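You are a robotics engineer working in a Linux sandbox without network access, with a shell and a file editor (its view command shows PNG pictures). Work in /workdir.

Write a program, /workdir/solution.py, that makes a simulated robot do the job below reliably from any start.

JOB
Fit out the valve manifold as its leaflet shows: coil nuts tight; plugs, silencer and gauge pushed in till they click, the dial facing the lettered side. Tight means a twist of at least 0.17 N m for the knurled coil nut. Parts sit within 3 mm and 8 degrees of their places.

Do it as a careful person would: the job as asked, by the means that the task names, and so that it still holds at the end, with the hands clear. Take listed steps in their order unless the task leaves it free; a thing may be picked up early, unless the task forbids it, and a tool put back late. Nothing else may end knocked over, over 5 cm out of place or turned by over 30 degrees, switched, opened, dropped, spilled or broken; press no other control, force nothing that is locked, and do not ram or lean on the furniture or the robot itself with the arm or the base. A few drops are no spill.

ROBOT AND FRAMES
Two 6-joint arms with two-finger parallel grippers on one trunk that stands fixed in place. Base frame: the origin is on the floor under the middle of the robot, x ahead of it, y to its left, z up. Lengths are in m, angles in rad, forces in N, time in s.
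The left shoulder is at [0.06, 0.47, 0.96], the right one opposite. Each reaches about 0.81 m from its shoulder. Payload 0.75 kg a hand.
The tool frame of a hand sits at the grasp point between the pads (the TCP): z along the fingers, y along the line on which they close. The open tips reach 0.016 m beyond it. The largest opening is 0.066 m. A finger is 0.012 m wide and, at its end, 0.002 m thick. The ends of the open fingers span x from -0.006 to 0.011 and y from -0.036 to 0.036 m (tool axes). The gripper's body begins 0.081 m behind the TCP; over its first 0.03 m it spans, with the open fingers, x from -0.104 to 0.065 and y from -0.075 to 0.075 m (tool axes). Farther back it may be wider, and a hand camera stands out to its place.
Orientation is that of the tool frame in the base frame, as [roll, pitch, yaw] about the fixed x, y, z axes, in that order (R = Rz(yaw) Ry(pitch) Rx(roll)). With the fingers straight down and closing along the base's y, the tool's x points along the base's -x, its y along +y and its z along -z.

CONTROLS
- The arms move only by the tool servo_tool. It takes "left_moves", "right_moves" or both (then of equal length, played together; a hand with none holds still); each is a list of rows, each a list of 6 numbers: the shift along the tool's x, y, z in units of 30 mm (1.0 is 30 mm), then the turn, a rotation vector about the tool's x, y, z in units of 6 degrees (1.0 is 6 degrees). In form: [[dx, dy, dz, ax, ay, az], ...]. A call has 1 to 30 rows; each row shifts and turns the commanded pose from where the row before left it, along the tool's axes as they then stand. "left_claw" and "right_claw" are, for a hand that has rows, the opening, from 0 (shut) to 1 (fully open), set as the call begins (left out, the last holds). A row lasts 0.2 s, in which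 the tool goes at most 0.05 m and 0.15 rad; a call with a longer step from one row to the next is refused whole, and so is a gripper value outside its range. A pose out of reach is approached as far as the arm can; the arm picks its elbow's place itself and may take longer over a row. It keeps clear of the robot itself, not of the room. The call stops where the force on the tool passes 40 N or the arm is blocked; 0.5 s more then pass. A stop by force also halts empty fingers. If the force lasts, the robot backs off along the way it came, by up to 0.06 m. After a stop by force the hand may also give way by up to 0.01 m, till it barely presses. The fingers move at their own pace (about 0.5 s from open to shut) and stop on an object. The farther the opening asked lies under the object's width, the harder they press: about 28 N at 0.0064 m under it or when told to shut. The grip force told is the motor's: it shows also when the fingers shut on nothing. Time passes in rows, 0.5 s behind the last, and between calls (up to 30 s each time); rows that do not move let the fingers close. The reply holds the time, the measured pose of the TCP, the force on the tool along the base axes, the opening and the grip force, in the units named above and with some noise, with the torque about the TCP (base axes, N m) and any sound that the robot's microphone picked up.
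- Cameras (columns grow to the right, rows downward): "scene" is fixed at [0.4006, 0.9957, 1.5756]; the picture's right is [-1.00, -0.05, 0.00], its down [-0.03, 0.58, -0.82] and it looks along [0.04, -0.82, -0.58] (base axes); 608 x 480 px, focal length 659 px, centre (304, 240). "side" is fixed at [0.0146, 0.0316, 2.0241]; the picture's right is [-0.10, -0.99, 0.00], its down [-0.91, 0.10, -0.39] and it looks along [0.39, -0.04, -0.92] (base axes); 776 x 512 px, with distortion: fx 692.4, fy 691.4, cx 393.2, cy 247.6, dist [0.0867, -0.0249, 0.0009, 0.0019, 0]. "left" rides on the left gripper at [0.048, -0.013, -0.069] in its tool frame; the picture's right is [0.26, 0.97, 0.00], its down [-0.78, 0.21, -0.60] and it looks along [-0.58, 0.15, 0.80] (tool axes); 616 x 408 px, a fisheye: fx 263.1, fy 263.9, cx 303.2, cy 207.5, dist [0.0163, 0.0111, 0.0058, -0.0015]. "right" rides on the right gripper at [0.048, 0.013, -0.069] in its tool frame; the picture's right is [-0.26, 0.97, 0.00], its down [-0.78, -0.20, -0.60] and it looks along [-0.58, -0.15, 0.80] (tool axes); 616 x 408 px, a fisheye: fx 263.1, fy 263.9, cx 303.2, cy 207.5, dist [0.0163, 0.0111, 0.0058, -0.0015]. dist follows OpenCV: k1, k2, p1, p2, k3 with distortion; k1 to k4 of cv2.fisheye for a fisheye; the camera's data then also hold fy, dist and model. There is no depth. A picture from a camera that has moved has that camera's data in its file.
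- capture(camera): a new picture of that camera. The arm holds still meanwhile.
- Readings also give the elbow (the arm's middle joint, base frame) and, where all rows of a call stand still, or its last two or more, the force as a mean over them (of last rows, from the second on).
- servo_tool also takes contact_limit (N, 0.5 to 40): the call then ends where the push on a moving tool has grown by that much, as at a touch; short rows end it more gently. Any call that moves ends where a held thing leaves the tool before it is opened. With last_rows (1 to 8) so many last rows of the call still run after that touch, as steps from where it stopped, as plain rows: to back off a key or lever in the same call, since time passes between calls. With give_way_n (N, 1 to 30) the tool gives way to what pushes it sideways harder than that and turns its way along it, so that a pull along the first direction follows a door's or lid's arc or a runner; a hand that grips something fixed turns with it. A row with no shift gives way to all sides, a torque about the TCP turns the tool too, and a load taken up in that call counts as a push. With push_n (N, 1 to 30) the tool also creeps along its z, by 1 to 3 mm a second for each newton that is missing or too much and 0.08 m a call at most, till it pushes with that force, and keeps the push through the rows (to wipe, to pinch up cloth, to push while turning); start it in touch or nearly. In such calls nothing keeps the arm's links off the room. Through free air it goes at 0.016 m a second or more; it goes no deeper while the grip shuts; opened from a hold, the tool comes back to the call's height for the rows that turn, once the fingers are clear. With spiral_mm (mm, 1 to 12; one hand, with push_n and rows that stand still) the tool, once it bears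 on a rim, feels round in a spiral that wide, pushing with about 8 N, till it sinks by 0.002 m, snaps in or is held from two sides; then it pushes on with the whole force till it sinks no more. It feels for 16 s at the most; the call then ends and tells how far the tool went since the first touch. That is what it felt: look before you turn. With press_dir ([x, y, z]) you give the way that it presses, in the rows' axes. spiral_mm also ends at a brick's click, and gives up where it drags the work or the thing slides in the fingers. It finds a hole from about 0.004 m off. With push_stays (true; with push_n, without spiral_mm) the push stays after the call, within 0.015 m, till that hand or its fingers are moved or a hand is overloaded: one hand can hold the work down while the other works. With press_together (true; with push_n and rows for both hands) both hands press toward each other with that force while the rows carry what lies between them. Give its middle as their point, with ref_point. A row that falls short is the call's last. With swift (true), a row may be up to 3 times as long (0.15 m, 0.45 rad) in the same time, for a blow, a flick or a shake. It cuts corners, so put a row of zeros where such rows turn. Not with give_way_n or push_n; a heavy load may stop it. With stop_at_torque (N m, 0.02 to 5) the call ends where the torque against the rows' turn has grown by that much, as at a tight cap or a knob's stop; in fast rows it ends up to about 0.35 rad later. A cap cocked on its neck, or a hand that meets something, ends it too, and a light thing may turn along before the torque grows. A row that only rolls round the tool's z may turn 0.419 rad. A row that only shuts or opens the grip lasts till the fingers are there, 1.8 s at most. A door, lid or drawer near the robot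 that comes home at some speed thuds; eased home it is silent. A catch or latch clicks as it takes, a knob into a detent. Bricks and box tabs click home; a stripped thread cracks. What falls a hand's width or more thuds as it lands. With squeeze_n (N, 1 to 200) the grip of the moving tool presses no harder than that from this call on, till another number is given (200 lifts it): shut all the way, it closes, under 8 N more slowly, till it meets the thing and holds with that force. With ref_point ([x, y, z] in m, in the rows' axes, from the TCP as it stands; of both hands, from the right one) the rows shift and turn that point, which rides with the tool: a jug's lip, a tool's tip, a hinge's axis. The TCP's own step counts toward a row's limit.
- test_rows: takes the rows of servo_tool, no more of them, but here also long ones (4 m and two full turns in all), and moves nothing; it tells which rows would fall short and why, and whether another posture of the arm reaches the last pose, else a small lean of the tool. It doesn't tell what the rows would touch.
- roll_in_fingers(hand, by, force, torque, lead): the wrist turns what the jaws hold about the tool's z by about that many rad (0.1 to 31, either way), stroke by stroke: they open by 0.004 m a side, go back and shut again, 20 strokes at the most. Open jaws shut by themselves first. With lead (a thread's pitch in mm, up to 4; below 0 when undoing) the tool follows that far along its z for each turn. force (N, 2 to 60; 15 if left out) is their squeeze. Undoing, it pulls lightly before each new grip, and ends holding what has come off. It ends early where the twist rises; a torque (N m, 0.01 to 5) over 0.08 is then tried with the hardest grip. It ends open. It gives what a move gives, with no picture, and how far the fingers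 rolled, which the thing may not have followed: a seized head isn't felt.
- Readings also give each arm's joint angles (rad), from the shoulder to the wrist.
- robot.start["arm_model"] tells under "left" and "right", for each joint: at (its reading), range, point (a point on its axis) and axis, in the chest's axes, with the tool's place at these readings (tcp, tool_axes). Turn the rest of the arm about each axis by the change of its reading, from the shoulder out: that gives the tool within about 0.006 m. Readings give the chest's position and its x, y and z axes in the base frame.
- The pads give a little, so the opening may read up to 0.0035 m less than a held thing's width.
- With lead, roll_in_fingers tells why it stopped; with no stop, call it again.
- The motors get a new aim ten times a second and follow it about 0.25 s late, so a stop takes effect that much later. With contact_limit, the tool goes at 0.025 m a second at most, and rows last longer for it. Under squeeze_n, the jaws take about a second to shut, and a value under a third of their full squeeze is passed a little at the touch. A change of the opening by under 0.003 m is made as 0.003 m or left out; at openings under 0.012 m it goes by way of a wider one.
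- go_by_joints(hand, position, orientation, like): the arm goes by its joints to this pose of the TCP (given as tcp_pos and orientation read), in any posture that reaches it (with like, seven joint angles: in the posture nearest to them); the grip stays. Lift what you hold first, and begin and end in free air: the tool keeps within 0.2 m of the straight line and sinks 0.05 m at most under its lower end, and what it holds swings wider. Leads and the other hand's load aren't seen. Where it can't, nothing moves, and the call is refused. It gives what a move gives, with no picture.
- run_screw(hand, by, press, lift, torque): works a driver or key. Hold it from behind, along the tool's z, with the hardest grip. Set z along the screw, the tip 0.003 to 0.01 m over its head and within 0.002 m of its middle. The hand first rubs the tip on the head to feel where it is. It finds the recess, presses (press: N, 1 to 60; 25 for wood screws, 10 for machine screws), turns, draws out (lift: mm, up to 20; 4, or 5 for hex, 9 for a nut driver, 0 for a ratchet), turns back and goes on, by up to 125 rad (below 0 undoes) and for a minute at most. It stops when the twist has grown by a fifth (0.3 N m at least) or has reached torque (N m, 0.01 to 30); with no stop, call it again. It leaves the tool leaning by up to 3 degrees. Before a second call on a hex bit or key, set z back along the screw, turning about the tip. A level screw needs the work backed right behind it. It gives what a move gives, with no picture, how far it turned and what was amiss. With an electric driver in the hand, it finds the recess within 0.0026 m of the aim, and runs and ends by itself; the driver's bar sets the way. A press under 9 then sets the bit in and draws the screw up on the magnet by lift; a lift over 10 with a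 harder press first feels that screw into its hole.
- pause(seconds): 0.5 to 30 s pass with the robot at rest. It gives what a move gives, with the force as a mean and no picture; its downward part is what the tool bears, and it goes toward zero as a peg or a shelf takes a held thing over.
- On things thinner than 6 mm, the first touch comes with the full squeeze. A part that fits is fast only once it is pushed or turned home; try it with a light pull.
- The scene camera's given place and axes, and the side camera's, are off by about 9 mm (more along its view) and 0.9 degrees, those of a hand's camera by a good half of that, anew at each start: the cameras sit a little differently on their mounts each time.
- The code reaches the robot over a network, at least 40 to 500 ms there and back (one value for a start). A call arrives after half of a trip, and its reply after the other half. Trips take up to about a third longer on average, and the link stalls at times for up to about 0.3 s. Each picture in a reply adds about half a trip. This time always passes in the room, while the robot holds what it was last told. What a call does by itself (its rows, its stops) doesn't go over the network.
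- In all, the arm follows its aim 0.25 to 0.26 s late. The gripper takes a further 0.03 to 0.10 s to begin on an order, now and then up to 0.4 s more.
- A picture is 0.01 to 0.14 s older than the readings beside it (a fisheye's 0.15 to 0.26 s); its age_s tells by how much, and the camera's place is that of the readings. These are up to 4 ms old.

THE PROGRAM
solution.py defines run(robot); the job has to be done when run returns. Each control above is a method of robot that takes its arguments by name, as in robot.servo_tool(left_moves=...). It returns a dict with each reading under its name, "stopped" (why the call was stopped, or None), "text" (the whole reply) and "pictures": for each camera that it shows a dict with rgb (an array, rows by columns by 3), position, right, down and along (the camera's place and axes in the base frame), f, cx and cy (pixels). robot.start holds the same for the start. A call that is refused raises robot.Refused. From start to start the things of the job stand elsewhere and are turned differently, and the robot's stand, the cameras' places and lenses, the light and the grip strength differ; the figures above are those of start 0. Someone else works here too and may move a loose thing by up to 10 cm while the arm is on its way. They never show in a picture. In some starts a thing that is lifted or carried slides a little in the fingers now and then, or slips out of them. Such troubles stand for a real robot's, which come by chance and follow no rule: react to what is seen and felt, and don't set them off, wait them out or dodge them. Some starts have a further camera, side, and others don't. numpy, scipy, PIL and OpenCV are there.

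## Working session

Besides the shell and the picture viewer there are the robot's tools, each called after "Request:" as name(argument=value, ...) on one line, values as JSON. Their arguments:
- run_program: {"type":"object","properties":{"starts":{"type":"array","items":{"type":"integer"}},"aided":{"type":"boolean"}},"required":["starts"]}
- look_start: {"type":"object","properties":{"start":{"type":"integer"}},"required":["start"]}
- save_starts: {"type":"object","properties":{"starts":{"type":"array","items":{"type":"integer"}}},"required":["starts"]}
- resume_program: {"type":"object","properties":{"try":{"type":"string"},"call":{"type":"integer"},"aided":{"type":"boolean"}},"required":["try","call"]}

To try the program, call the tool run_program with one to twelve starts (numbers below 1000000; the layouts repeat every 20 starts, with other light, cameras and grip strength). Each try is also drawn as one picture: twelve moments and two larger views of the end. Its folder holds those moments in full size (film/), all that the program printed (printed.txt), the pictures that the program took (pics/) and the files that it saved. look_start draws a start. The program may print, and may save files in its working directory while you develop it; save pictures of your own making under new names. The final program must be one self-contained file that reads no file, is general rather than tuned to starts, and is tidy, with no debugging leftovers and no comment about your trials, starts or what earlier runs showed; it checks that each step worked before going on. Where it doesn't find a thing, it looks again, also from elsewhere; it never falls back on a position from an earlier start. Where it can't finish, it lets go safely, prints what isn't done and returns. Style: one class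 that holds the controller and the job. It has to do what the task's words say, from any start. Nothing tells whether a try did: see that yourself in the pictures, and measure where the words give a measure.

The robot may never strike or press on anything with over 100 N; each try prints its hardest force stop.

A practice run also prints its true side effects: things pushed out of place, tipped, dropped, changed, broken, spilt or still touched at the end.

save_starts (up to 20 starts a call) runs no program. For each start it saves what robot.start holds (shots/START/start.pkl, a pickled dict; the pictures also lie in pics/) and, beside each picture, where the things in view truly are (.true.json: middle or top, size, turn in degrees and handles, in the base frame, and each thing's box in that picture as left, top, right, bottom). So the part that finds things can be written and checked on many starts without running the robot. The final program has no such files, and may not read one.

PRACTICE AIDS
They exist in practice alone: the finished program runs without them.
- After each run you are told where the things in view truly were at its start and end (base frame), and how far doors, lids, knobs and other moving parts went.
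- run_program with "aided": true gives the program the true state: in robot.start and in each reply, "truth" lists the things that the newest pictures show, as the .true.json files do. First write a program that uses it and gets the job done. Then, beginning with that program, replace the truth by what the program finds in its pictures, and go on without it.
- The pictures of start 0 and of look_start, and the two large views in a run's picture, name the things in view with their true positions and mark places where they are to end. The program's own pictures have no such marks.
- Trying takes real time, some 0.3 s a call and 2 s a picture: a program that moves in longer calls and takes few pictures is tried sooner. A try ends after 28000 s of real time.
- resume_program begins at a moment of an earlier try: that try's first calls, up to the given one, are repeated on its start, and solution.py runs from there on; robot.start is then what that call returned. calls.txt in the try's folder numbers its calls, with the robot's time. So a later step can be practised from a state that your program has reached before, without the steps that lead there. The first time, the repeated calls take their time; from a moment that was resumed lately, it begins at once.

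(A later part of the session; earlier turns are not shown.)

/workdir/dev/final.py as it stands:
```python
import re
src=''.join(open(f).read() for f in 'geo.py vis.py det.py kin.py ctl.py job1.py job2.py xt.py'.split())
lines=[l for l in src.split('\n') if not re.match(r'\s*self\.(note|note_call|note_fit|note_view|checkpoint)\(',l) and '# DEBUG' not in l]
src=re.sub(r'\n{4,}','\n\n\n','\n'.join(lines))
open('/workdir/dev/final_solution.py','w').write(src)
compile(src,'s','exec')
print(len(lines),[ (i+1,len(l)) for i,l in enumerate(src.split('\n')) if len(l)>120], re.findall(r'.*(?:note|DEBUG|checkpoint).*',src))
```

```bash
cd /workdir/dev; sed -n '895,950p' ../runs/053_start127/dbg.txt | cut -c1-150; echo ......; sed -n '880,915p' ../runs/053_start130/dbg.txt | cut -c1-150
```

```text
slide miss [-125.05  -26.78   -1.24    0.      0.     28.11]
 #461[982] r servo 2 claw=0.36 p [ 356.  -419.   995.1] F [ 5  1 -1] w 23.8 g 0 Tz 0.03 
 #462[986] r servo 16  p [ 370.5 -161.4  824.3] F [3 1 5] w 23.8 g 0 Tz 0.03 
fit137 manifold sup 0.89  171 [429.12 -56.22 746.91] [ 0.18 -0.83  1.33]
absorb 1.81 [ -28.85  -10.     13.06   71.41  -15.64 -127.66] [428.9  -56.59 746.17  24.1 ]
slide miss [-125.1   -26.83   -1.37    0.      0.     27.81]
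 #464[989] l servo 5  p [362.  -33.7 784.9] F [-5 11  3] w 23.8 g 0 Tz 0.15 
 #465[991] r servo 6  p [ 379.4 -149.3  782.3] F [-6 -7  6] w 23.8 g 0 Tz -0.07 
 #466[993] l servo 7  p [363.3 -33.9 784.7] F [-16   6   3] w 22.4 g 0 Tz -0.01 
 #466[993] r servo 7  p [ 384.3 -148.2  784.3] F [-10  -6   1] w 24.1 g 2 Tz 0.10 
   miss [0. 0. 0.] pull [11.74  2.47  3.5 ]
   miss [ 0. -0.  0.] pull [7.83 1.65 3.5 ]
 #467[995] l servo 7  p [373.2 -32.4 786. ] F [-24  11   6] w 22.4 g 0 Tz 0.23 
 #467[995] r servo 7  p [ 397.1 -143.8  782.5] F [-29 -17   9] w 24.8 g 4 Tz 0.38 
   miss [ 8.11  2.55 -1.27] pull [13.97  2.17  2.87]
   miss [ 4.75 -0.41  1.76] pull [9.53 1.78 4.38]
 #468[997] l servo 7  p [394.1 -27.2 786.3] F [-25  12   6] w 22.4 g 0 Tz 0.16 
 #468[997] r servo 7  p [ 419.4 -140.   786.1] F [-22 -15   7] w 24.8 g 3 Tz 0.27 
   miss [ 5.13  1.31 -1.6 ] pull [15.45  1.84  2.7 ]
   miss [-0.03 -0.27 -1.79] pull [9.5  1.69 2.61]
 #469[1000] l servo 7  p [415.8 -21.9 786.3] F [-24  11   4] w 22.4 g 0 Tz 0.13 
 #469[1000] r servo 7  p [ 438.  -134.9  786.7] F [-21 -11   4] w 24.8 g 4 Tz 0.13 
   miss [ 1.44  0.09 -1.64] pull [15.91  1.64  2.68]
   miss [-1.14 -1.45 -2.41] pull [8.99 1.11 2.29]
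 #470[1002] l servo 7  p [435.6 -16.2 786.5] F [-23  10   4] w 22.4 g 0 Tz -0.08 
 #470[1002] r servo 7  p [ 455.6 -130.4  786.2] F [-20 -11   4] w 24.8 g 3 Tz 0.16 
   miss [-0.35 -1.55 -1.76] pull [15.96  1.12  2.62]
   miss [-1.24 -2.04 -1.89] pull [8.38 0.34 2.55]
 #471[1004] l servo 7  p [453.5 -12.6 785.7] F [-26  12   6] w 22.4 g 0 Tz 0.11 
 #471[1004] r servo 7  p [ 471.9 -127.5  785.8] F [-24 -14   6] w 24.8 g 3 Tz 0.14 
   miss [-0.33 -1.15 -0.95] pull [15.98  0.76  3.03]
   miss [ 0.05 -0.93 -1.53] pull [8.31 0.05 2.74]
 #472[1006] l servo 7  p [472.   -7.9 786.3] F [-27  14   4] w 22.7 g 0 Tz -0.02 
 #472[1006] r servo 7  p [ 488.9 -123.9  784.9] F [-28 -15   8] w 25.2 g 4 Tz 0.19 
   miss [-0.79 -1.84 -1.63] pull [16.    0.24  2.69]
   miss [ 0.55 -0.6  -0.63] pull [ 8.44 -0.09  3.19]
 #473[1008] l servo 7  p [475.5  -7.7 785.7] F [ 4 -5 -1] w 23.8 g 0 Tz -0.08 stopped in row 3 (right hand): the force on the tool passed its limit at
 #473[1008] r servo 7  p [ 491.2 -124.9  780.9] F [ 8  6 -2] w 23.8 g 0 Tz -0.03 stopped in row 3 (right hand): the force on the tool passed its limit
 #474[1009] l servo 3  p [473.4  -7.1 784.2] F [ 3 -7 -4] w 23.8 g 0 Tz 0.02 
 #474[1009] r servo 3  p [ 489.8 -125.   780.2] F [ 8  6 -5] w 23.8 g 0 Tz 0.00 
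 #475[1010] l servo 2 claw=0.55 p [473.6  -7.6 785. ] F [ 5 -5 -4] w 35.7 g 0 Tz -0.15 
 #476[1012] r servo 2 claw=0.55 p [ 489.  -124.3  780.4] F [ 8  7 -4] w 35.7 g 0 Tz 0.03 
 #477[1013] l servo 2  p [453.8   2.3 825.2] F [  9 -11  -5] w 35.7 g 0 Tz -0.01 
 #478[1014] r servo 2  p [ 479.  -131.7  825.6] F [10 10 -5] w 35.7 g 0 Tz -0.03 
 #479[1016] l servo 2 claw=0.36 p [452.7   3.8 824.6] F [ 5 -8 -5] w 23.8 g 0 Tz 0.05 
fit138 manifold sup 0.92  338 [543.43 -37.88 746.75] [-0.15 -1.13 -1.1 ]
absorb 5.15 [-22.39  -1.33   7.43  52.35 -17.05  58.03] [542.52 -37.66 746.03 -17.23]
slide miss [-11.55  -7.47  -1.51   0.     0.   -13.53]
 #481[1022] l servo 22  p [357.9 420.6 993.8] F [ 2 -2 -6] w 23.8 g 0 Tz 0.00 
 #482[1026] r servo 18  p [ 356.4 -420.   995.2] F [11  3  1] w 35.7 g 0 Tz 0.02 
......
slide miss [-121.07  -33.89    0.57    0.      0.      5.3 ]
 #457[893] l servo 5  p [358.2 -38.3 780.3] F [-10  14   7] w 23.5 g 0 Tz 0.14 
 #458[894] r servo 6  p [ 374.5 -154.9  781.5] F [-6 -8  4] w 23.8 g 0 Tz -0.04 
 #459[896] l servo 7  p [359.2 -39.  779.7] F [-20  13   2] w 22.5 g 0 Tz -0.06 
 #459[896] r servo 7  p [ 380.  -154.3  783.2] F [-8 -6  2] w 24.0 g 1 Tz 0.07 
   miss [0. 0. 0.] pull [11.56  3.22  3.5 ]
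   miss [-0.  0.  0.] pull [7.71 2.15 3.5 ]
 #460[898] l servo 7  p [374.5 -36.6 781.1] F [-19  11   4] w 22.5 g 0 Tz 0.14 
 #460[898] r servo 7  p [ 396.7 -147.4  783. ] F [-17 -10   3] w 24.5 g 2 Tz 0.13 
   miss [ 1.99  2.48 -1.4 ] pull [11.82  3.87  2.8 ]
   miss [ 0.53 -2.11  0.23] pull [7.78 1.42 3.62]
 #461[901] l servo 7  p [392.  -32.1 781.3] F [-22  10   5] w 22.5 g 0 Tz 0.05 
 #461[901] r servo 7  p [ 414.8 -144.6  783.1] F [-16 -10   3] w 23.8 g 10 Tz 0.01 
   miss [ 1.83  2.81 -1.55] pull [11.98  4.65  2.72]
   miss [-0.37 -0.05  0.09] pull [7.64 1.38 3.54]
 #462[902] l servo 7  p [394.4 -32.2 781.6] F [ 2 -2  0] w 23.5 g 0 Tz -0.14 stopped in row 5 (right hand): the force on the tool passed its limit at 
 #462[902] r servo 7  p [ 418.3 -143.8  782.9] F [5 3 0] w 21.3 g 2 Tz -0.06 stopped in row 5 (right hand): the force on the tool passed its limit at 
 #463[904] l servo 3  p [393.9 -32.6 781.7] F [  7 -11  -3] w 23.5 g 0 Tz 0.12 
 #463[904] r servo 3  p [ 416.7 -144.8  781.7] F [ 7  7 -4] w 24.5 g 0 Tz 0.00 
 #464[905] l servo 2 claw=0.55 p [392.3 -33.3 781.7] F [ 2 -4 -3] w 35.5 g 0 Tz -0.16 
 #465[906] r servo 2 claw=0.55 p [ 416.5 -145.1  781.8] F [ 2  2 -5] w 35.5 g 0 Tz -0.04 
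 #466[907] l servo 2  p [374.4 -21.7 817.2] F [  7 -12  -7] w 35.5 g 0 Tz -0.11 
 #467[908] r servo 2  p [ 406.5 -154.4  823.6] F [ 7  7 -5] w 35.5 g 0 Tz -0.02 
 #468[909] l servo 2 claw=0.36 p [373.5 -20.1 816.6] F [  8 -13  -5] w 23.5 g 0 Tz 0.03 
fit132 manifold sup 0.91  311 [463.14 -57.03 744.96] [-0.39 -0.27  1.08]
absorb 1.72 [ 16.17  14.08  -4.03 -44.27  11.05  47.94] [462.96 -56.64 744.28  21.2 ]
slide miss [-83.25 -27.42   0.51   0.     0.    22.21]
 #470[911] r servo 2 claw=0.36 p [ 404.6 -156.   823.4] F [ 4  4 -5] w 23.5 g 0 Tz -0.03 
fit133 manifold sup 0.9  184 [464.24 -55.77 744.04] [-0.   -0.66  1.67]
absorb 2.5 [-6.18 -0.82 11.13  4.78 13.82 37.55] [463.52 -56.27 744.23  25.37]
slide miss [-82.69 -27.05   0.46   0.     0.    26.38]
 #472[914] l servo 6  p [391.2 -32.2 780.9] F [-7 11  3] w 23.5 g 0 Tz 0.11 
 #473[916] r servo 6  p [ 412.1 -149.7  779.1] F [-9 -6  3] w 23.5 g 0 Tz 0.03 
 #474[918] l servo 7  p [396.9 -30.2 780.8] F [-18  10   4] w 23.0 g 0 Tz 0.14 
 #474[918] r servo 7  p [ 419.6 -148.1  782.6] F [-9 -5  2] w 24.0 g 1 Tz 0.07 
   miss [0. 0. 0.] pull [11.41  3.72  3.5 ]
```

```bash
cd /workdir/dev; sed -n '215,275p' ../runs/053_start129/dbg.txt | cut -c1-150; echo ......; sed -n '560,625p' ../runs/053_start133/dbg.txt | cut -c1-150
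```

```text
fit027 coil sup 0.88  169 [569.21 193.71 749.18] [ 0.23 -0.22 -7.64]
   pick miss [-1.41 -1.45 -1.53 -0.11 -0.07 -0.18]
   pick miss [-1.41 -1.45 -1.53 -0.11 -0.07 -0.18]
 #88[179] l servo 4 claw=0.00 p [570.3 192.4 782.9] F [-5  3  5] w 29.3 g 30 Tz 0.03 
 #89[181] l servo 5  p [568.9 192.4 823.1] F [-2  0 -8] w 29.3 g 30 Tz 0.01 
 #90[186] l servo 22  p [ 436.4 -109.5  794.4] F [ 2 -3  3] w 29.3 g 30 Tz -0.02 
DROP coil [ 436. -109.  794.] 35
 #91[188] l servo 2 claw=0.60 p [ 436.1 -109.6  794.2] F [ 0 -2 -1] w 39.3 g 0 Tz 0.03 
 #92[189] l servo 4 claw=0.00 p [ 436.  -109.5  794.5] F [-8 12  0] w 29.3 g 30 Tz -0.04 
 #93[193] l servo 17  p [430.2 106.9 888.3] F [ 13 -14  -5] w 29.3 g 30 Tz -0.05 
fit028 held coil sup 0.23  160 [431.   106.11 845.78] [-1.2   1.76 -0.28]
   held change [ 2.09 -0.03 -8.77 -0.04  1.81  0.03]
fit029 manifold sup 0.67  640 [404.47 106.28 746.81] [ 0.34 -0.35 -0.27]
absorb 1.8 [ -5.79 -10.1   10.83  22.46  -4.68   0.79] [404.05 106.07 747.52  -3.32]
   line [ 2.7   0.43 67.1 ]
 #95[196] l servo 4  p [430.1 107.6 879.8] F [-1  3  2] w 29.3 g 30 Tz 0.01 
   at [ 2.88  1.87 58.61]
fit030 held coil sup 0.26  155 [431.16 107.76 837.75] [-0.03  3.21  0.26]
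   held change [ 2.01 -0.02 -8.36 -0.05  3.74  0.08]
fit031 manifold sup 0.7  597 [404.59 105.98 746.78] [ 0.23 -0.58 -0.25]
absorb 2.11 [ -5.98 -10.22  11.06  22.92  -4.71   0.43] [404.   106.09 747.43  -3.41]
   line [ 2.92  2.06 58.59]
 #97[197] l servo 3  p [429.9 106.3 876.4] F [-2  5  6] w 29.3 g 30 Tz 0.02 
   at [ 2.75  0.67 55.21]
fit032 held coil sup 0.23  161 [436.27 106.23 836.29] [-0.06  0.51 -0.03]
   held change [ 7.36 -0.16 -6.47 -0.07  1.02  0.12]
fit033 manifold sup 0.67  612 [404.5  106.22 746.98] [ 0.26 -0.5  -0.19]
absorb 1.58 [ -6.17 -10.37  11.27  23.4   -4.73  -0.03] [403.97 106.12 747.41  -3.48]
   line [ 2.73  0.46 55.02]
 #99[199] l servo 3  p [429.5 105.8 875.1] F [ 7 -1 13] w 29.3 g 30 Tz -0.04 
   at [ 2.29 -0.13 53.64]
fit034 held coil sup 0.24  168 [434.5  105.74 839.02] [-0.27 -0.34 -0.53]
   held change [ 6.1  -0.03 -2.36 -0.09  0.05  0.08]
fit035 manifold sup 0.7  600 [404.87 106.24 746.77] [ 0.19 -0.67 -0.21]
absorb 2.16 [ -6.37 -10.59  11.62  23.88  -4.69  -0.38] [403.92 106.2  747.36  -3.45]
   line [ 2.01 -0.18 53.81]
 #101[201] l servo 3  p [428.5 104.9 874.3] F [-1  4 13] w 29.3 g 30 Tz -0.05 
   at [ 1.05 -1.32 53.03]
fit036 held coil sup 0.2  159 [429.9  105.08 836.36] [-0.81  1.85 -0.35]
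   held change [ 2.54  0.36 -4.22 -0.39  2.09 -0.01]
fit037 manifold sup 0.73  566 [404.55 106.09 746.86] [ 0.28 -0.28 -0.2 ]
absorb 1.39 [ -6.53 -10.61  11.56  24.23  -4.7   -0.89] [403.97 106.16 747.35  -3.67]
   line [ 1.01 -1.03 53.11]
 #103[203] l servo 3  p [427.6 104.8 873.5] F [ 4  0 16] w 29.3 g 30 Tz -0.03 
   at [ 0.   -1.13 52.31]
 #104[206] l servo 9  p [423.4 102.  864.2] F [-14  15  33] w 30.1 g 30 Tz 0.14 
   at [-3.99 -4.02 43.01]
 #105[210] l servo 10 push_n=8.00 spiral_mm=4.00 p [415.9 105.6 833.2] F [ 3 -4  4] w 29.6 g 30 Tz 0.02 stopped in row 10 (left hand): it sank and bea
 #106[212] l servo 7  p [417.2 105.1 832.6] F [ 8 -7  6] w 29.4 g 30 Tz 0.07 stopped in row 7 (left hand): the force on the tool passed its limit at 4
   at [-11.05  -0.54  11.36]
 #107[214] l servo 7  p [417.8 105.2 832.1] F [ 5 -6  5] w 29.3 g 30 Tz 0.10 stopped in row 7 (left hand): the force on the tool passed its limit at 4
   at [-10.28  -0.48  10.94]
 #108[216] l servo 6  p [418.1 105.3 831.9] F [ 4 -5  6] w 29.3 g 30 Tz -0.08 stopped in row 5 (left hand): the force on the tool passed its limit at 
   at [-10.06  -0.23  10.75]
 #109[217] l servo 2 claw=0.69 p [418.  105.5 831.9] F [ 4 -5  2] w 45.3 g 0 Tz 0.01 
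 #110[219] l servo 5  p [418.1 105.3 877.5] F [-1  2 -7] w 45.3 g 0 Tz 0.06 
fit038 manifold sup 0.64  767 [404.31 106.05 747.98] [ 0.2   0.21 -0.22]
absorb 1.41 [ -6.54 -10.54  11.19  24.24  -4.71  -1.28] [404.11 106.05 747.47  -4.03]
fit039 seated coil sup 0.69  167 [426.47 105.68 789.51] [ 0.76 -0.32 -0.83]
SEATED coil 2 [-0.08 -0.04  1.04  0.58 -0.51 -0.59]
   reverse False
......
 #306[692] l servo 7  p [377.4 171.2 806. ] F [-8 17  6] w 14.7 g 28 Tz -0.04 
 #306[692] r servo 7  p [375.6  34.3 806. ] F [ 8 20 -7] w 18.5 g 28 Tz 0.25 
   miss [-0.  0.  0.] pull [-0.06 -9.    3.5 ]
   miss [-0.  0.  0.] pull [-0.06 -9.    3.5 ]
 #307[694] l servo 7  p [375.8 154.1 805.6] F [-12  21   7] w 14.7 g 28 Tz 0.05 
 #307[694] r servo 7  p [376.   17.7 806.9] F [ 12  24 -11] w 18.5 g 28 Tz 0.47 
   miss [ 1.38 -1.96  0.37] pull [  0.67 -10.11   3.69]
   miss [-0.5  -2.46 -0.9 ] pull [ -0.49 -10.22   3.05]
 #308[696] l servo 7  p [375.9 135.  805.5] F [-13  22   6] w 14.7 g 28 Tz 0.04 
 #308[696] r servo 7  p [378.   -1.1 807.6] F [  8  20 -10] w 18.7 g 28 Tz 0.07 
   miss [ 1.06 -1.92  0.47] pull [  1.27 -11.16   3.73]
   miss [-2.49 -2.69 -1.59] pull [ -1.49 -11.79   2.71]
 #309[698] l servo 7  p [375.2 114.1 805.4] F [-14  21   6] w 14.7 g 28 Tz 0.11 
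 #309[698] r servo 7  p [378.9 -21.6 807.8] F [ 12  22 -10] w 18.7 g 28 Tz 0.29 
   miss [ 1.55 -0.02  0.58] pull [  1.77 -11.37   3.79]
   miss [-3.32 -1.14 -1.8 ] pull [ -2.55 -12.74   2.6 ]
 #310[700] l servo 7  p [373.5  94.8 805.6] F [-14  21   5] w 14.7 g 27 Tz 0.14 
 #310[700] r servo 7  p [377.3 -41.  808.3] F [ 12  21 -10] w 18.7 g 28 Tz 0.37 
   miss [3.02 0.29 0.39] pull [  2.68 -11.63   3.7 ]
   miss [-1.75 -0.78 -2.31] pull [ -3.14 -13.32   2.34]
 #311[703] l servo 7  p [374.   74.4 805.7] F [-18  23   5] w 14.7 g 28 Tz 0.30 
 #311[703] r servo 7  p [377.5 -60.8 808.6] F [12 22 -9] w 18.7 g 28 Tz 0.47 
   miss [2.29 1.66 0.32] pull [  3.16 -11.13   3.66]
   miss [-1.99  0.   -2.57] pull [ -3.72 -13.57   2.21]
 #312[705] l servo 7  p [374.2  57.7 805.6] F [-16  27  10] w 14.7 g 28 Tz -0.03 
 #312[705] r servo 7  p [377.4 -77.3 809.2] F [12 22 -9] w 18.7 g 28 Tz 0.15 
   miss [ 1.86 -0.73  0.42] pull [  3.8  -11.73   3.71]
   miss [-1.85 -2.55 -3.18] pull [ -4.21 -13.77   1.91]
 #313[707] l servo 7  p [374.6  39.2 806.1] F [-16  25   6] w 14.7 g 27 Tz 0.03 
 #313[707] r servo 7  p [377.7 -97.6 809.7] F [12 18 -6] w 18.5 g 28 Tz 0.22 
   miss [ 1.21 -1.24 -0.07] pull [  4.31 -12.48   3.47]
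   miss [-2.19 -1.29 -3.72] pull [ -4.69 -13.61   1.64]
 #314[709] l servo 7  p [375.9  29.9 805.9] F [ 6 -4  1] w 12.8 g 28 Tz 0.03 stopped in row 5 (left hand): the force on the tool passed its limit at 4
 #314[709] r servo 7  p [ 379.5 -115.5  806.7] F [-3 -8  3] w 0.0 g 20 Tz 0.25 stopped in row 5 (left hand): the force on the tool passed its limit at
 #315[710] l servo 3  p [375.9  30.1 805.9] F [ 9 -9 -2] w 12.8 g 28 Tz -0.29 
 #315[710] r servo 3  p [ 381.  -115.2  807. ] F [ 0 -8 -2] w 0.0 g 20 Tz 0.08 
 #316[711] l servo 2 claw=0.55 p [377.3  31.4 805.9] F [ 6 -7 -4] w 35.6 g 0 Tz -0.04 
 #317[713] r servo 2 claw=0.55 p [ 381.3 -115.3  807.2] F [0 1 1] w 36.1 g 0 Tz -0.06 
 #318[714] l servo 2  p [379.7  56.8 842.5] F [ 9 -9 -6] w 35.6 g 0 Tz 0.22 
 #319[716] r servo 2  p [ 380.5 -131.7  845.8] F [ 8  6 -6] w 36.1 g 0 Tz -0.22 
 #320[717] l servo 2 claw=0.52 p [379.2  58.1 842.5] F [ 7 -8 -6] w 35.6 g 0 Tz 0.15 
fit085 manifold sup 0.67  585 [408.83 -28.23 747.18] [-0.46 -0.39  2.  ]
absorb 3.09 [-2.45  5.96 -3.66 -0.12  7.07 33.58] [408.28 -27.47 746.34  33.84]
slide miss [ 3.28 77.53 -0.71  0.    0.   33.84]
 #322[722] r servo 2 claw=0.52 p [ 378.5 -133.6  845.6] F [ 7  4 -5] w 33.0 g 0 Tz 0.04 
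fit086 manifold sup 0.74  576 [407.65 -26.13 746.24] [ 0.12 -0.19  1.44]
absorb 2.5 [-14.14  -4.39   4.65  37.97   7.65 -50.37] [407.24 -27.15 746.34  28.59]
slide miss [ 2.24 77.85 -0.71  0.    0.   28.59]
 #324[724] l servo 6  p [374.   40.6 805.6] F [-8 12  8] w 35.6 g 0 Tz -0.15 
 #325[726] l servo 2 claw=0.00 p [374.8  39.4 805.5] F [-10  10   7] w 14.7 g 28 Tz 0.25 
 #326[728] r servo 8  p [378.1 -94.1 806. ] F [-8 -8  5] w 33.0 g 0 Tz 0.29 
 #327[729] r servo 2 claw=0.00 p [378.8 -93.5 805.9] F [-9 -8  7] w 18.5 g 28 Tz -0.25 
 #328[732] l servo 7  p [374.7  38.6 805.7] F [-2 17  4] w 14.7 g 29 Tz -0.02 
 #328[732] r servo 7  p [378.6 -93.9 806. ] F [ 5 12 -7] w 18.5 g 28 Tz -0.20 
   miss [0. 0. 0.] pull [-0.26 -9.    3.5 ]
   miss [0. 0. 0.] pull [-0.26 -9.    3.5 ]
 #329[734] l servo 7  p [372.9  20.3 805.8] F [-11  23   4] w 14.7 g 28 Tz 0.23 
 #329[734] r servo 7  p [ 379.  -111.8  806.3] F [ 14  20 -12] w 18.5 g 28 Tz 0.37 
   miss [ 1.69 -0.92 -0.09] pull [ 0.33 -9.66  3.45]
   miss [-1.45 -1.33 -0.33] pull [-0.88 -9.81  3.33]
 #330[736] l servo 7  p [371.3  -0.5 805.9] F [-14  25   6] w 14.7 g 28 Tz 0.30 
 #330[736] r servo 7  p [ 377.9 -131.1  806.9] F [ 13  18 -10] w 18.7 g 28 Tz 0.31 
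   miss [ 3.26  0.64 -0.17] pull [ 1.13 -9.79  3.42]
   miss [-1.38 -1.24 -0.92] pull [ -1.49 -10.56   3.04]
 #331[738] l servo 7  p [371.  -20.8 806. ] F [-15  26   6] w 14.7 g 28 Tz 0.25 
 #331[738] r servo 7  p [ 377.2 -149.8  807. ] F [ 11  18 -11] w 18.7 g 28 Tz 0.17 
```

```bash
cd /workdir/dev; cp final_solution.py final_run051.py; python3 final.py; cp final_solution.py ../solution.py; python3 -m pyflakes ../solution.py 2>&1 | head; grep -n "#" ../solution.py | grep -v "# -----" | cut -c1-170; diff final_run051.py ../solution.py
```

```text
1842 [] []
python3.13: No module named pyflakes
360:DIAL, NEEDLE = np.array([-11.3, 0, 29.5]), -45.6 * DEG  # the gauge's dial: its middle, and where its needle rests
361:HOLDER_RIM = np.array([25, 29, 0]) * MM  # how far the holder of the push-in parts reaches beyond them
463:# The turns after which a part has nearly the same outline, so that only its markings tell.
584:    if kind.tint == DARK:  # a dial or a label counts with what surrounds it
613:    if np.any(tints == DARK):  # dials and labels are light by comparison with their housings, unless both glare
723:JOINTS = [0, 1, 3, 4, 5, 6]  # the third listed joint never turns
725:TIP = 16.6 * MM  # from the TCP to the fingertips
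726:STRAIGHT_ELBOW, STRAIGHT_WRIST = 0.21, 0.12  # the least bends with which the arm stays under control
727:SOFTNESS = np.array([6.4, 3, 2.4, 13, 13, 60]) / 1000  # of each joint, in rad per N m
729:CLEAR, PARKED = 0.14, 0.25  # heights over the mat: at which the TCP passes over everything, and at which it waits
730:SLIDING_FORCE, LIFT = 8.0, 3.5  # N for each hand: to slide the bare manifold, and to lighten it meanwhile
731:NEAR_HOME = 35 * MM  # how near to its first place the manifold is put back
732:LEAN_COST = 15  # in choosing a grasp, for each rad by which the hand leans
733:# Where the manifold has to lie for the left and for the right hand to reach its stems, and its ports, from above.
735:STROKE = 2.9  # how far the last joint turns to either side
736:TIGHT = 0.21  # N m: the twist asked for, and what the joint's friction may add to its reading
737:# In x and y from the manifold's first place: the middle and the half size of the area in which its parts
738:# are looked for, and spots on either side where one may be set down.
872:        # What is estimated: six joint offsets for each arm, then the manifold's x, y, z and yaw.
873:        # Until the manifold is seen, the mat is taken to lie well under the hands.
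888:        arm.sense = np.sign(arm.axes[5] @ arm.tool[:3, 2])  # which way the last joint turns about the tool's z
891:        # The tool's pose in the frame of its camera.
928:            if arm.held is not None and reply[arm.name + "_gripper_force"] < 8:  # the grip is slack: see how it ends
999:        if arm.held is None and "held thing" in (reply["stopped"] or ""):  # the fingers have merely lost touch
1238:                if not pushing and self.grip(arm, 0)["stopped"]:  # a stop by force halts the fingers too
1291:            upended = not kind.tube and tilt(fit.pose) > 135 * DEG  # that only counts if its markings say so
1444:                if arm.force[2] > 14:  # the fingertips bear on something: go no deeper
1495:        if np.linalg.norm((self.pose(arm) - pose)[:2, 3]) > 3 * MM:  # it sprang aside: a finger could hook the part
1582:        if not reply["stopped"]:  # a stop at a touch brings the command back to where the hand is
1586:                lift = min(arm.force[2] - 3, 35) * MM  # the arm gives about a millimetre for each newton
1615:        # A nut that misses the thread slides aside on the tip of the stem, and the more so as it is turned.
1629:            if stopped:  # a nut that comes tight throws the hand aside
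1669:        # After a mishap, the camera has to see by a coil's label that it is the right way up.
1715:        # A gauge can't be turned once it has clicked: after a mishap, it is first looked at in its port.
1818:            if self.state[13] < PORT_STATIONS[1][1] - 20 * MM:  # from there it would run into the parts' holder
72a73,77
> def midway(first, second):
>     """The upright pose between two others that heads from the one to the other."""
>     return upright((first + second)[:3, 3] / 2, np.arctan2(*(second - first)[1::-1, 3]))
> 
> 
412,413c417,418
<             + [disc(0, 0, -0.02, 8.3, ANY, sides=48), disc(0, 0, -0.04, 4.2, DARK, sides=20),
<                disc(0, 0, 13.3, 4.2, DARK, sides=20)])
---
>             + [disc(0, 0, -0.02, 8.3, ANY, sides=48), disc(0, 0, -0.04, 4.2, DARK, sides=44),
>                disc(0, 0, 13.3, 4.2, DARK, sides=44)])
728c733,734
< STATIONS = (0.405, 0.11), (0.425, -0.065)  # where the left and the right hand reach the manifold from above
---
> # Where the manifold has to lie for the left and for the right hand to reach its stems, and its ports, from above.
> STEM_STATIONS, PORT_STATIONS = [(0.405, 0.11), (0.405, -0.105)], [(0.405, 0.11), (0.425, -0.065)]
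881a888
>         arm.sense = np.sign(arm.axes[5] @ arm.tool[:3, 2])  # which way the last joint turns about the tool's z
932c939
<         seed[5] = turn_of(forward(arm, seed)[0][:3, :3].T @ goal[:3, :3])[2]
---
>         seed[5] = arm.sense * turn_of(forward(arm, seed)[0][:3, :3].T @ goal[:3, :3])[2]
1191,1192c1198
<         shift = np.mean([self.pose(arm) - start @ hold for arm, hold in zip(self.arms, holds)], 0)[:3, 3]
<         self.expect_manifold(frame(shift) @ start)
---
>         self.expect_manifold(midway(*map(self.pose, self.arms)) @ inverse(midway(*holds)))
1232c1238
<                 if not pushing:
---
>                 if not pushing and self.grip(arm, 0)["stopped"]:  # a stop by force halts the fingers too
1312,1313c1318,1319
<         """Look closely at a spot for a part of this kind, however it may stand or lie."""
<         if self.peer_at(arm, spot + kind.height * UP, YAWS[::2], (0, 20, 35)):
---
>         """Look closely at a spot for a part of this kind, however it may lie; after each grasp, from another angle."""
>         if self.peer_at(arm, spot + kind.height * UP, YAWS[::2], (0, 20, 35)[self.taken[kind.name] % 3:]):
1462a1469,1472
>     def held_aside(self, arm, place):
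>         """The same, seen from above."""
>         return np.linalg.norm(self.held_from(arm, place)[:2])
> 
1471,1472c1481,1482
<     def holds_fast(self, arm, place, lift=10 * MM, slack=3.5 * MM):
<         """Whether the held part stays where it is, as the soft arm tries to lift it."""
---
>     def holds_fast(self, arm, place):
>         """Whether the held part stays where it is, as the soft arm tries to lift it with a light pull."""
1474c1484,1489
<         return self.hold_at(arm, place, height + lift) < height + slack
---
>         for lift in np.array([10, 6, 6, 6]) * MM:
>             if self.hold_at(arm, place, self.held_from(arm, place)[2] + lift) > height + 6 * MM:
>                 return False
>             if arm.force[2] < -11:
>                 break
>         return True
1553c1568
<             if seen is None or np.linalg.norm(self.held_from(arm, place)[:2]) > 20 * MM:
---
>             if seen is None or self.held_aside(arm, place) > 20 * MM:
1558c1573
<             if over < 12 * MM and np.linalg.norm(self.held_from(arm, place)[:2]) < within:
---
>             if over < 12 * MM and self.held_aside(arm, place) < within:
1575,1578c1590,1594
<         """Turn the last joint alone, to this reading. Returns whether a twist ended the turn."""
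<         count = int(abs(arm.aim[5] - angle) / pace) + 1
<         rows = [[0, 0, 0, 0, 0, (arm.aim[5] - angle) / count / (6 * DEG)]] * count
<         arm.aim = np.r_[arm.aim[:5], angle]
---
>         """Turn the last joint alone, to this angle about the tool's z. Returns whether a twist ended the turn."""
>         way = angle - arm.sense * arm.aim[5]
>         count = int(abs(way) / pace) + 1
>         rows = [[0, 0, 0, 0, 0, way / count / (6 * DEG)]] * count
>         arm.aim = np.r_[arm.aim[:5], arm.sense * angle]
1599,1602c1615,1620
<         centred = np.linalg.norm(self.held_from(arm, place)[:2]) < 1.8 * MM
<         if arm.joints[5] < 1 - STROKE:
<             self.roll(arm, 1.5 - STROKE)
<         stopped = self.roll(arm, max(arm.joints[5] - np.pi, -STROKE), stop_at_torque=0.15)
---
>         # A nut that misses the thread slides aside on the tip of the stem, and the more so as it is turned.
>         if not arm.held.engaged and self.held_aside(arm, place) > 2.2 * MM:
>             return False
>         if arm.sense * arm.joints[5] > STROKE - 1:
>             self.roll(arm, STROKE - 1.5)
>         stopped = self.roll(arm, min(arm.sense * arm.joints[5] + np.pi, STROKE), stop_at_torque=0.15)
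1604,1605d1621
<         if arm.held.engaged and self.held_from(arm, place)[2] > NUT.meets:  # it may only have jammed on the stem
<             arm.held.engaged = self.holds_fast(arm, place, 7 * MM, 2.5 * MM if centred else 1.2 * MM)
1615c1631
<             self.roll(arm, STROKE)
---
>             self.roll(arm, -STROKE)
1620c1636
<             if stopped and self.roll(arm, STROKE - 0.7, pace=0.05, stop_at_torque=TIGHT):
---
>             if stopped and self.roll(arm, 0.7 - STROKE, pace=0.05, stop_at_torque=TIGHT):
1622c1638
<             stopped = self.roll(arm, -STROKE, stop_at_torque=0.15)
---
>             stopped = self.roll(arm, STROKE, stop_at_torque=0.15)
1627,1628c1643
<         miss = self.held_from(arm, place)
<         return miss[2] < 6.5 * MM and np.linalg.norm(miss[:2]) < 4.5 * MM
---
>         return self.held_from(arm, place)[2] < 6.5 * MM and self.held_aside(arm, place) < 4.5 * MM
1637c1652
<                 if np.linalg.norm(self.held_from(arm, place)[:2]) > 2.5 * MM:
---
>                 if self.held_aside(arm, place) > 2.5 * MM:
1745c1760,1761
<         arm, station = self.arms[hand], upright(STATIONS[site] + (self.state[14],), 0)
---
>         stations = PORT_STATIONS if seat.kind.tube else STEM_STATIONS
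>         arm, station = self.arms[hand], upright(stations[site] + (self.state[14],), 0)
1801a1818,1819
>             if self.state[13] < PORT_STATIONS[1][1] - 20 * MM:  # from there it would run into the parts' holder
>                 self.bring(upright(PORT_STATIONS[1] + (self.state[14],), 0))
```

```bash
cd /workdir/dev; grep -h "l servo.*stop_at_torque=0.21" ../runs/053*/dbg.txt ../runs/052*/dbg.txt | grep -o "stopped in row [0-9]*" | sort | uniq -c | sort -k5 -n; grep -h "servo.*stop_at_torque=0.21" ../runs/053*/dbg.txt ../runs/052*/dbg.txt | grep -vc stopped
```

```text
     20 stopped in row 3
      5 stopped in row 4
     13 stopped in row 5
      8 stopped in row 6
      6 stopped in row 7
      4 stopped in row 8
      2 stopped in row 9
      3 stopped in row 10
      1 stopped in row 11
6
```

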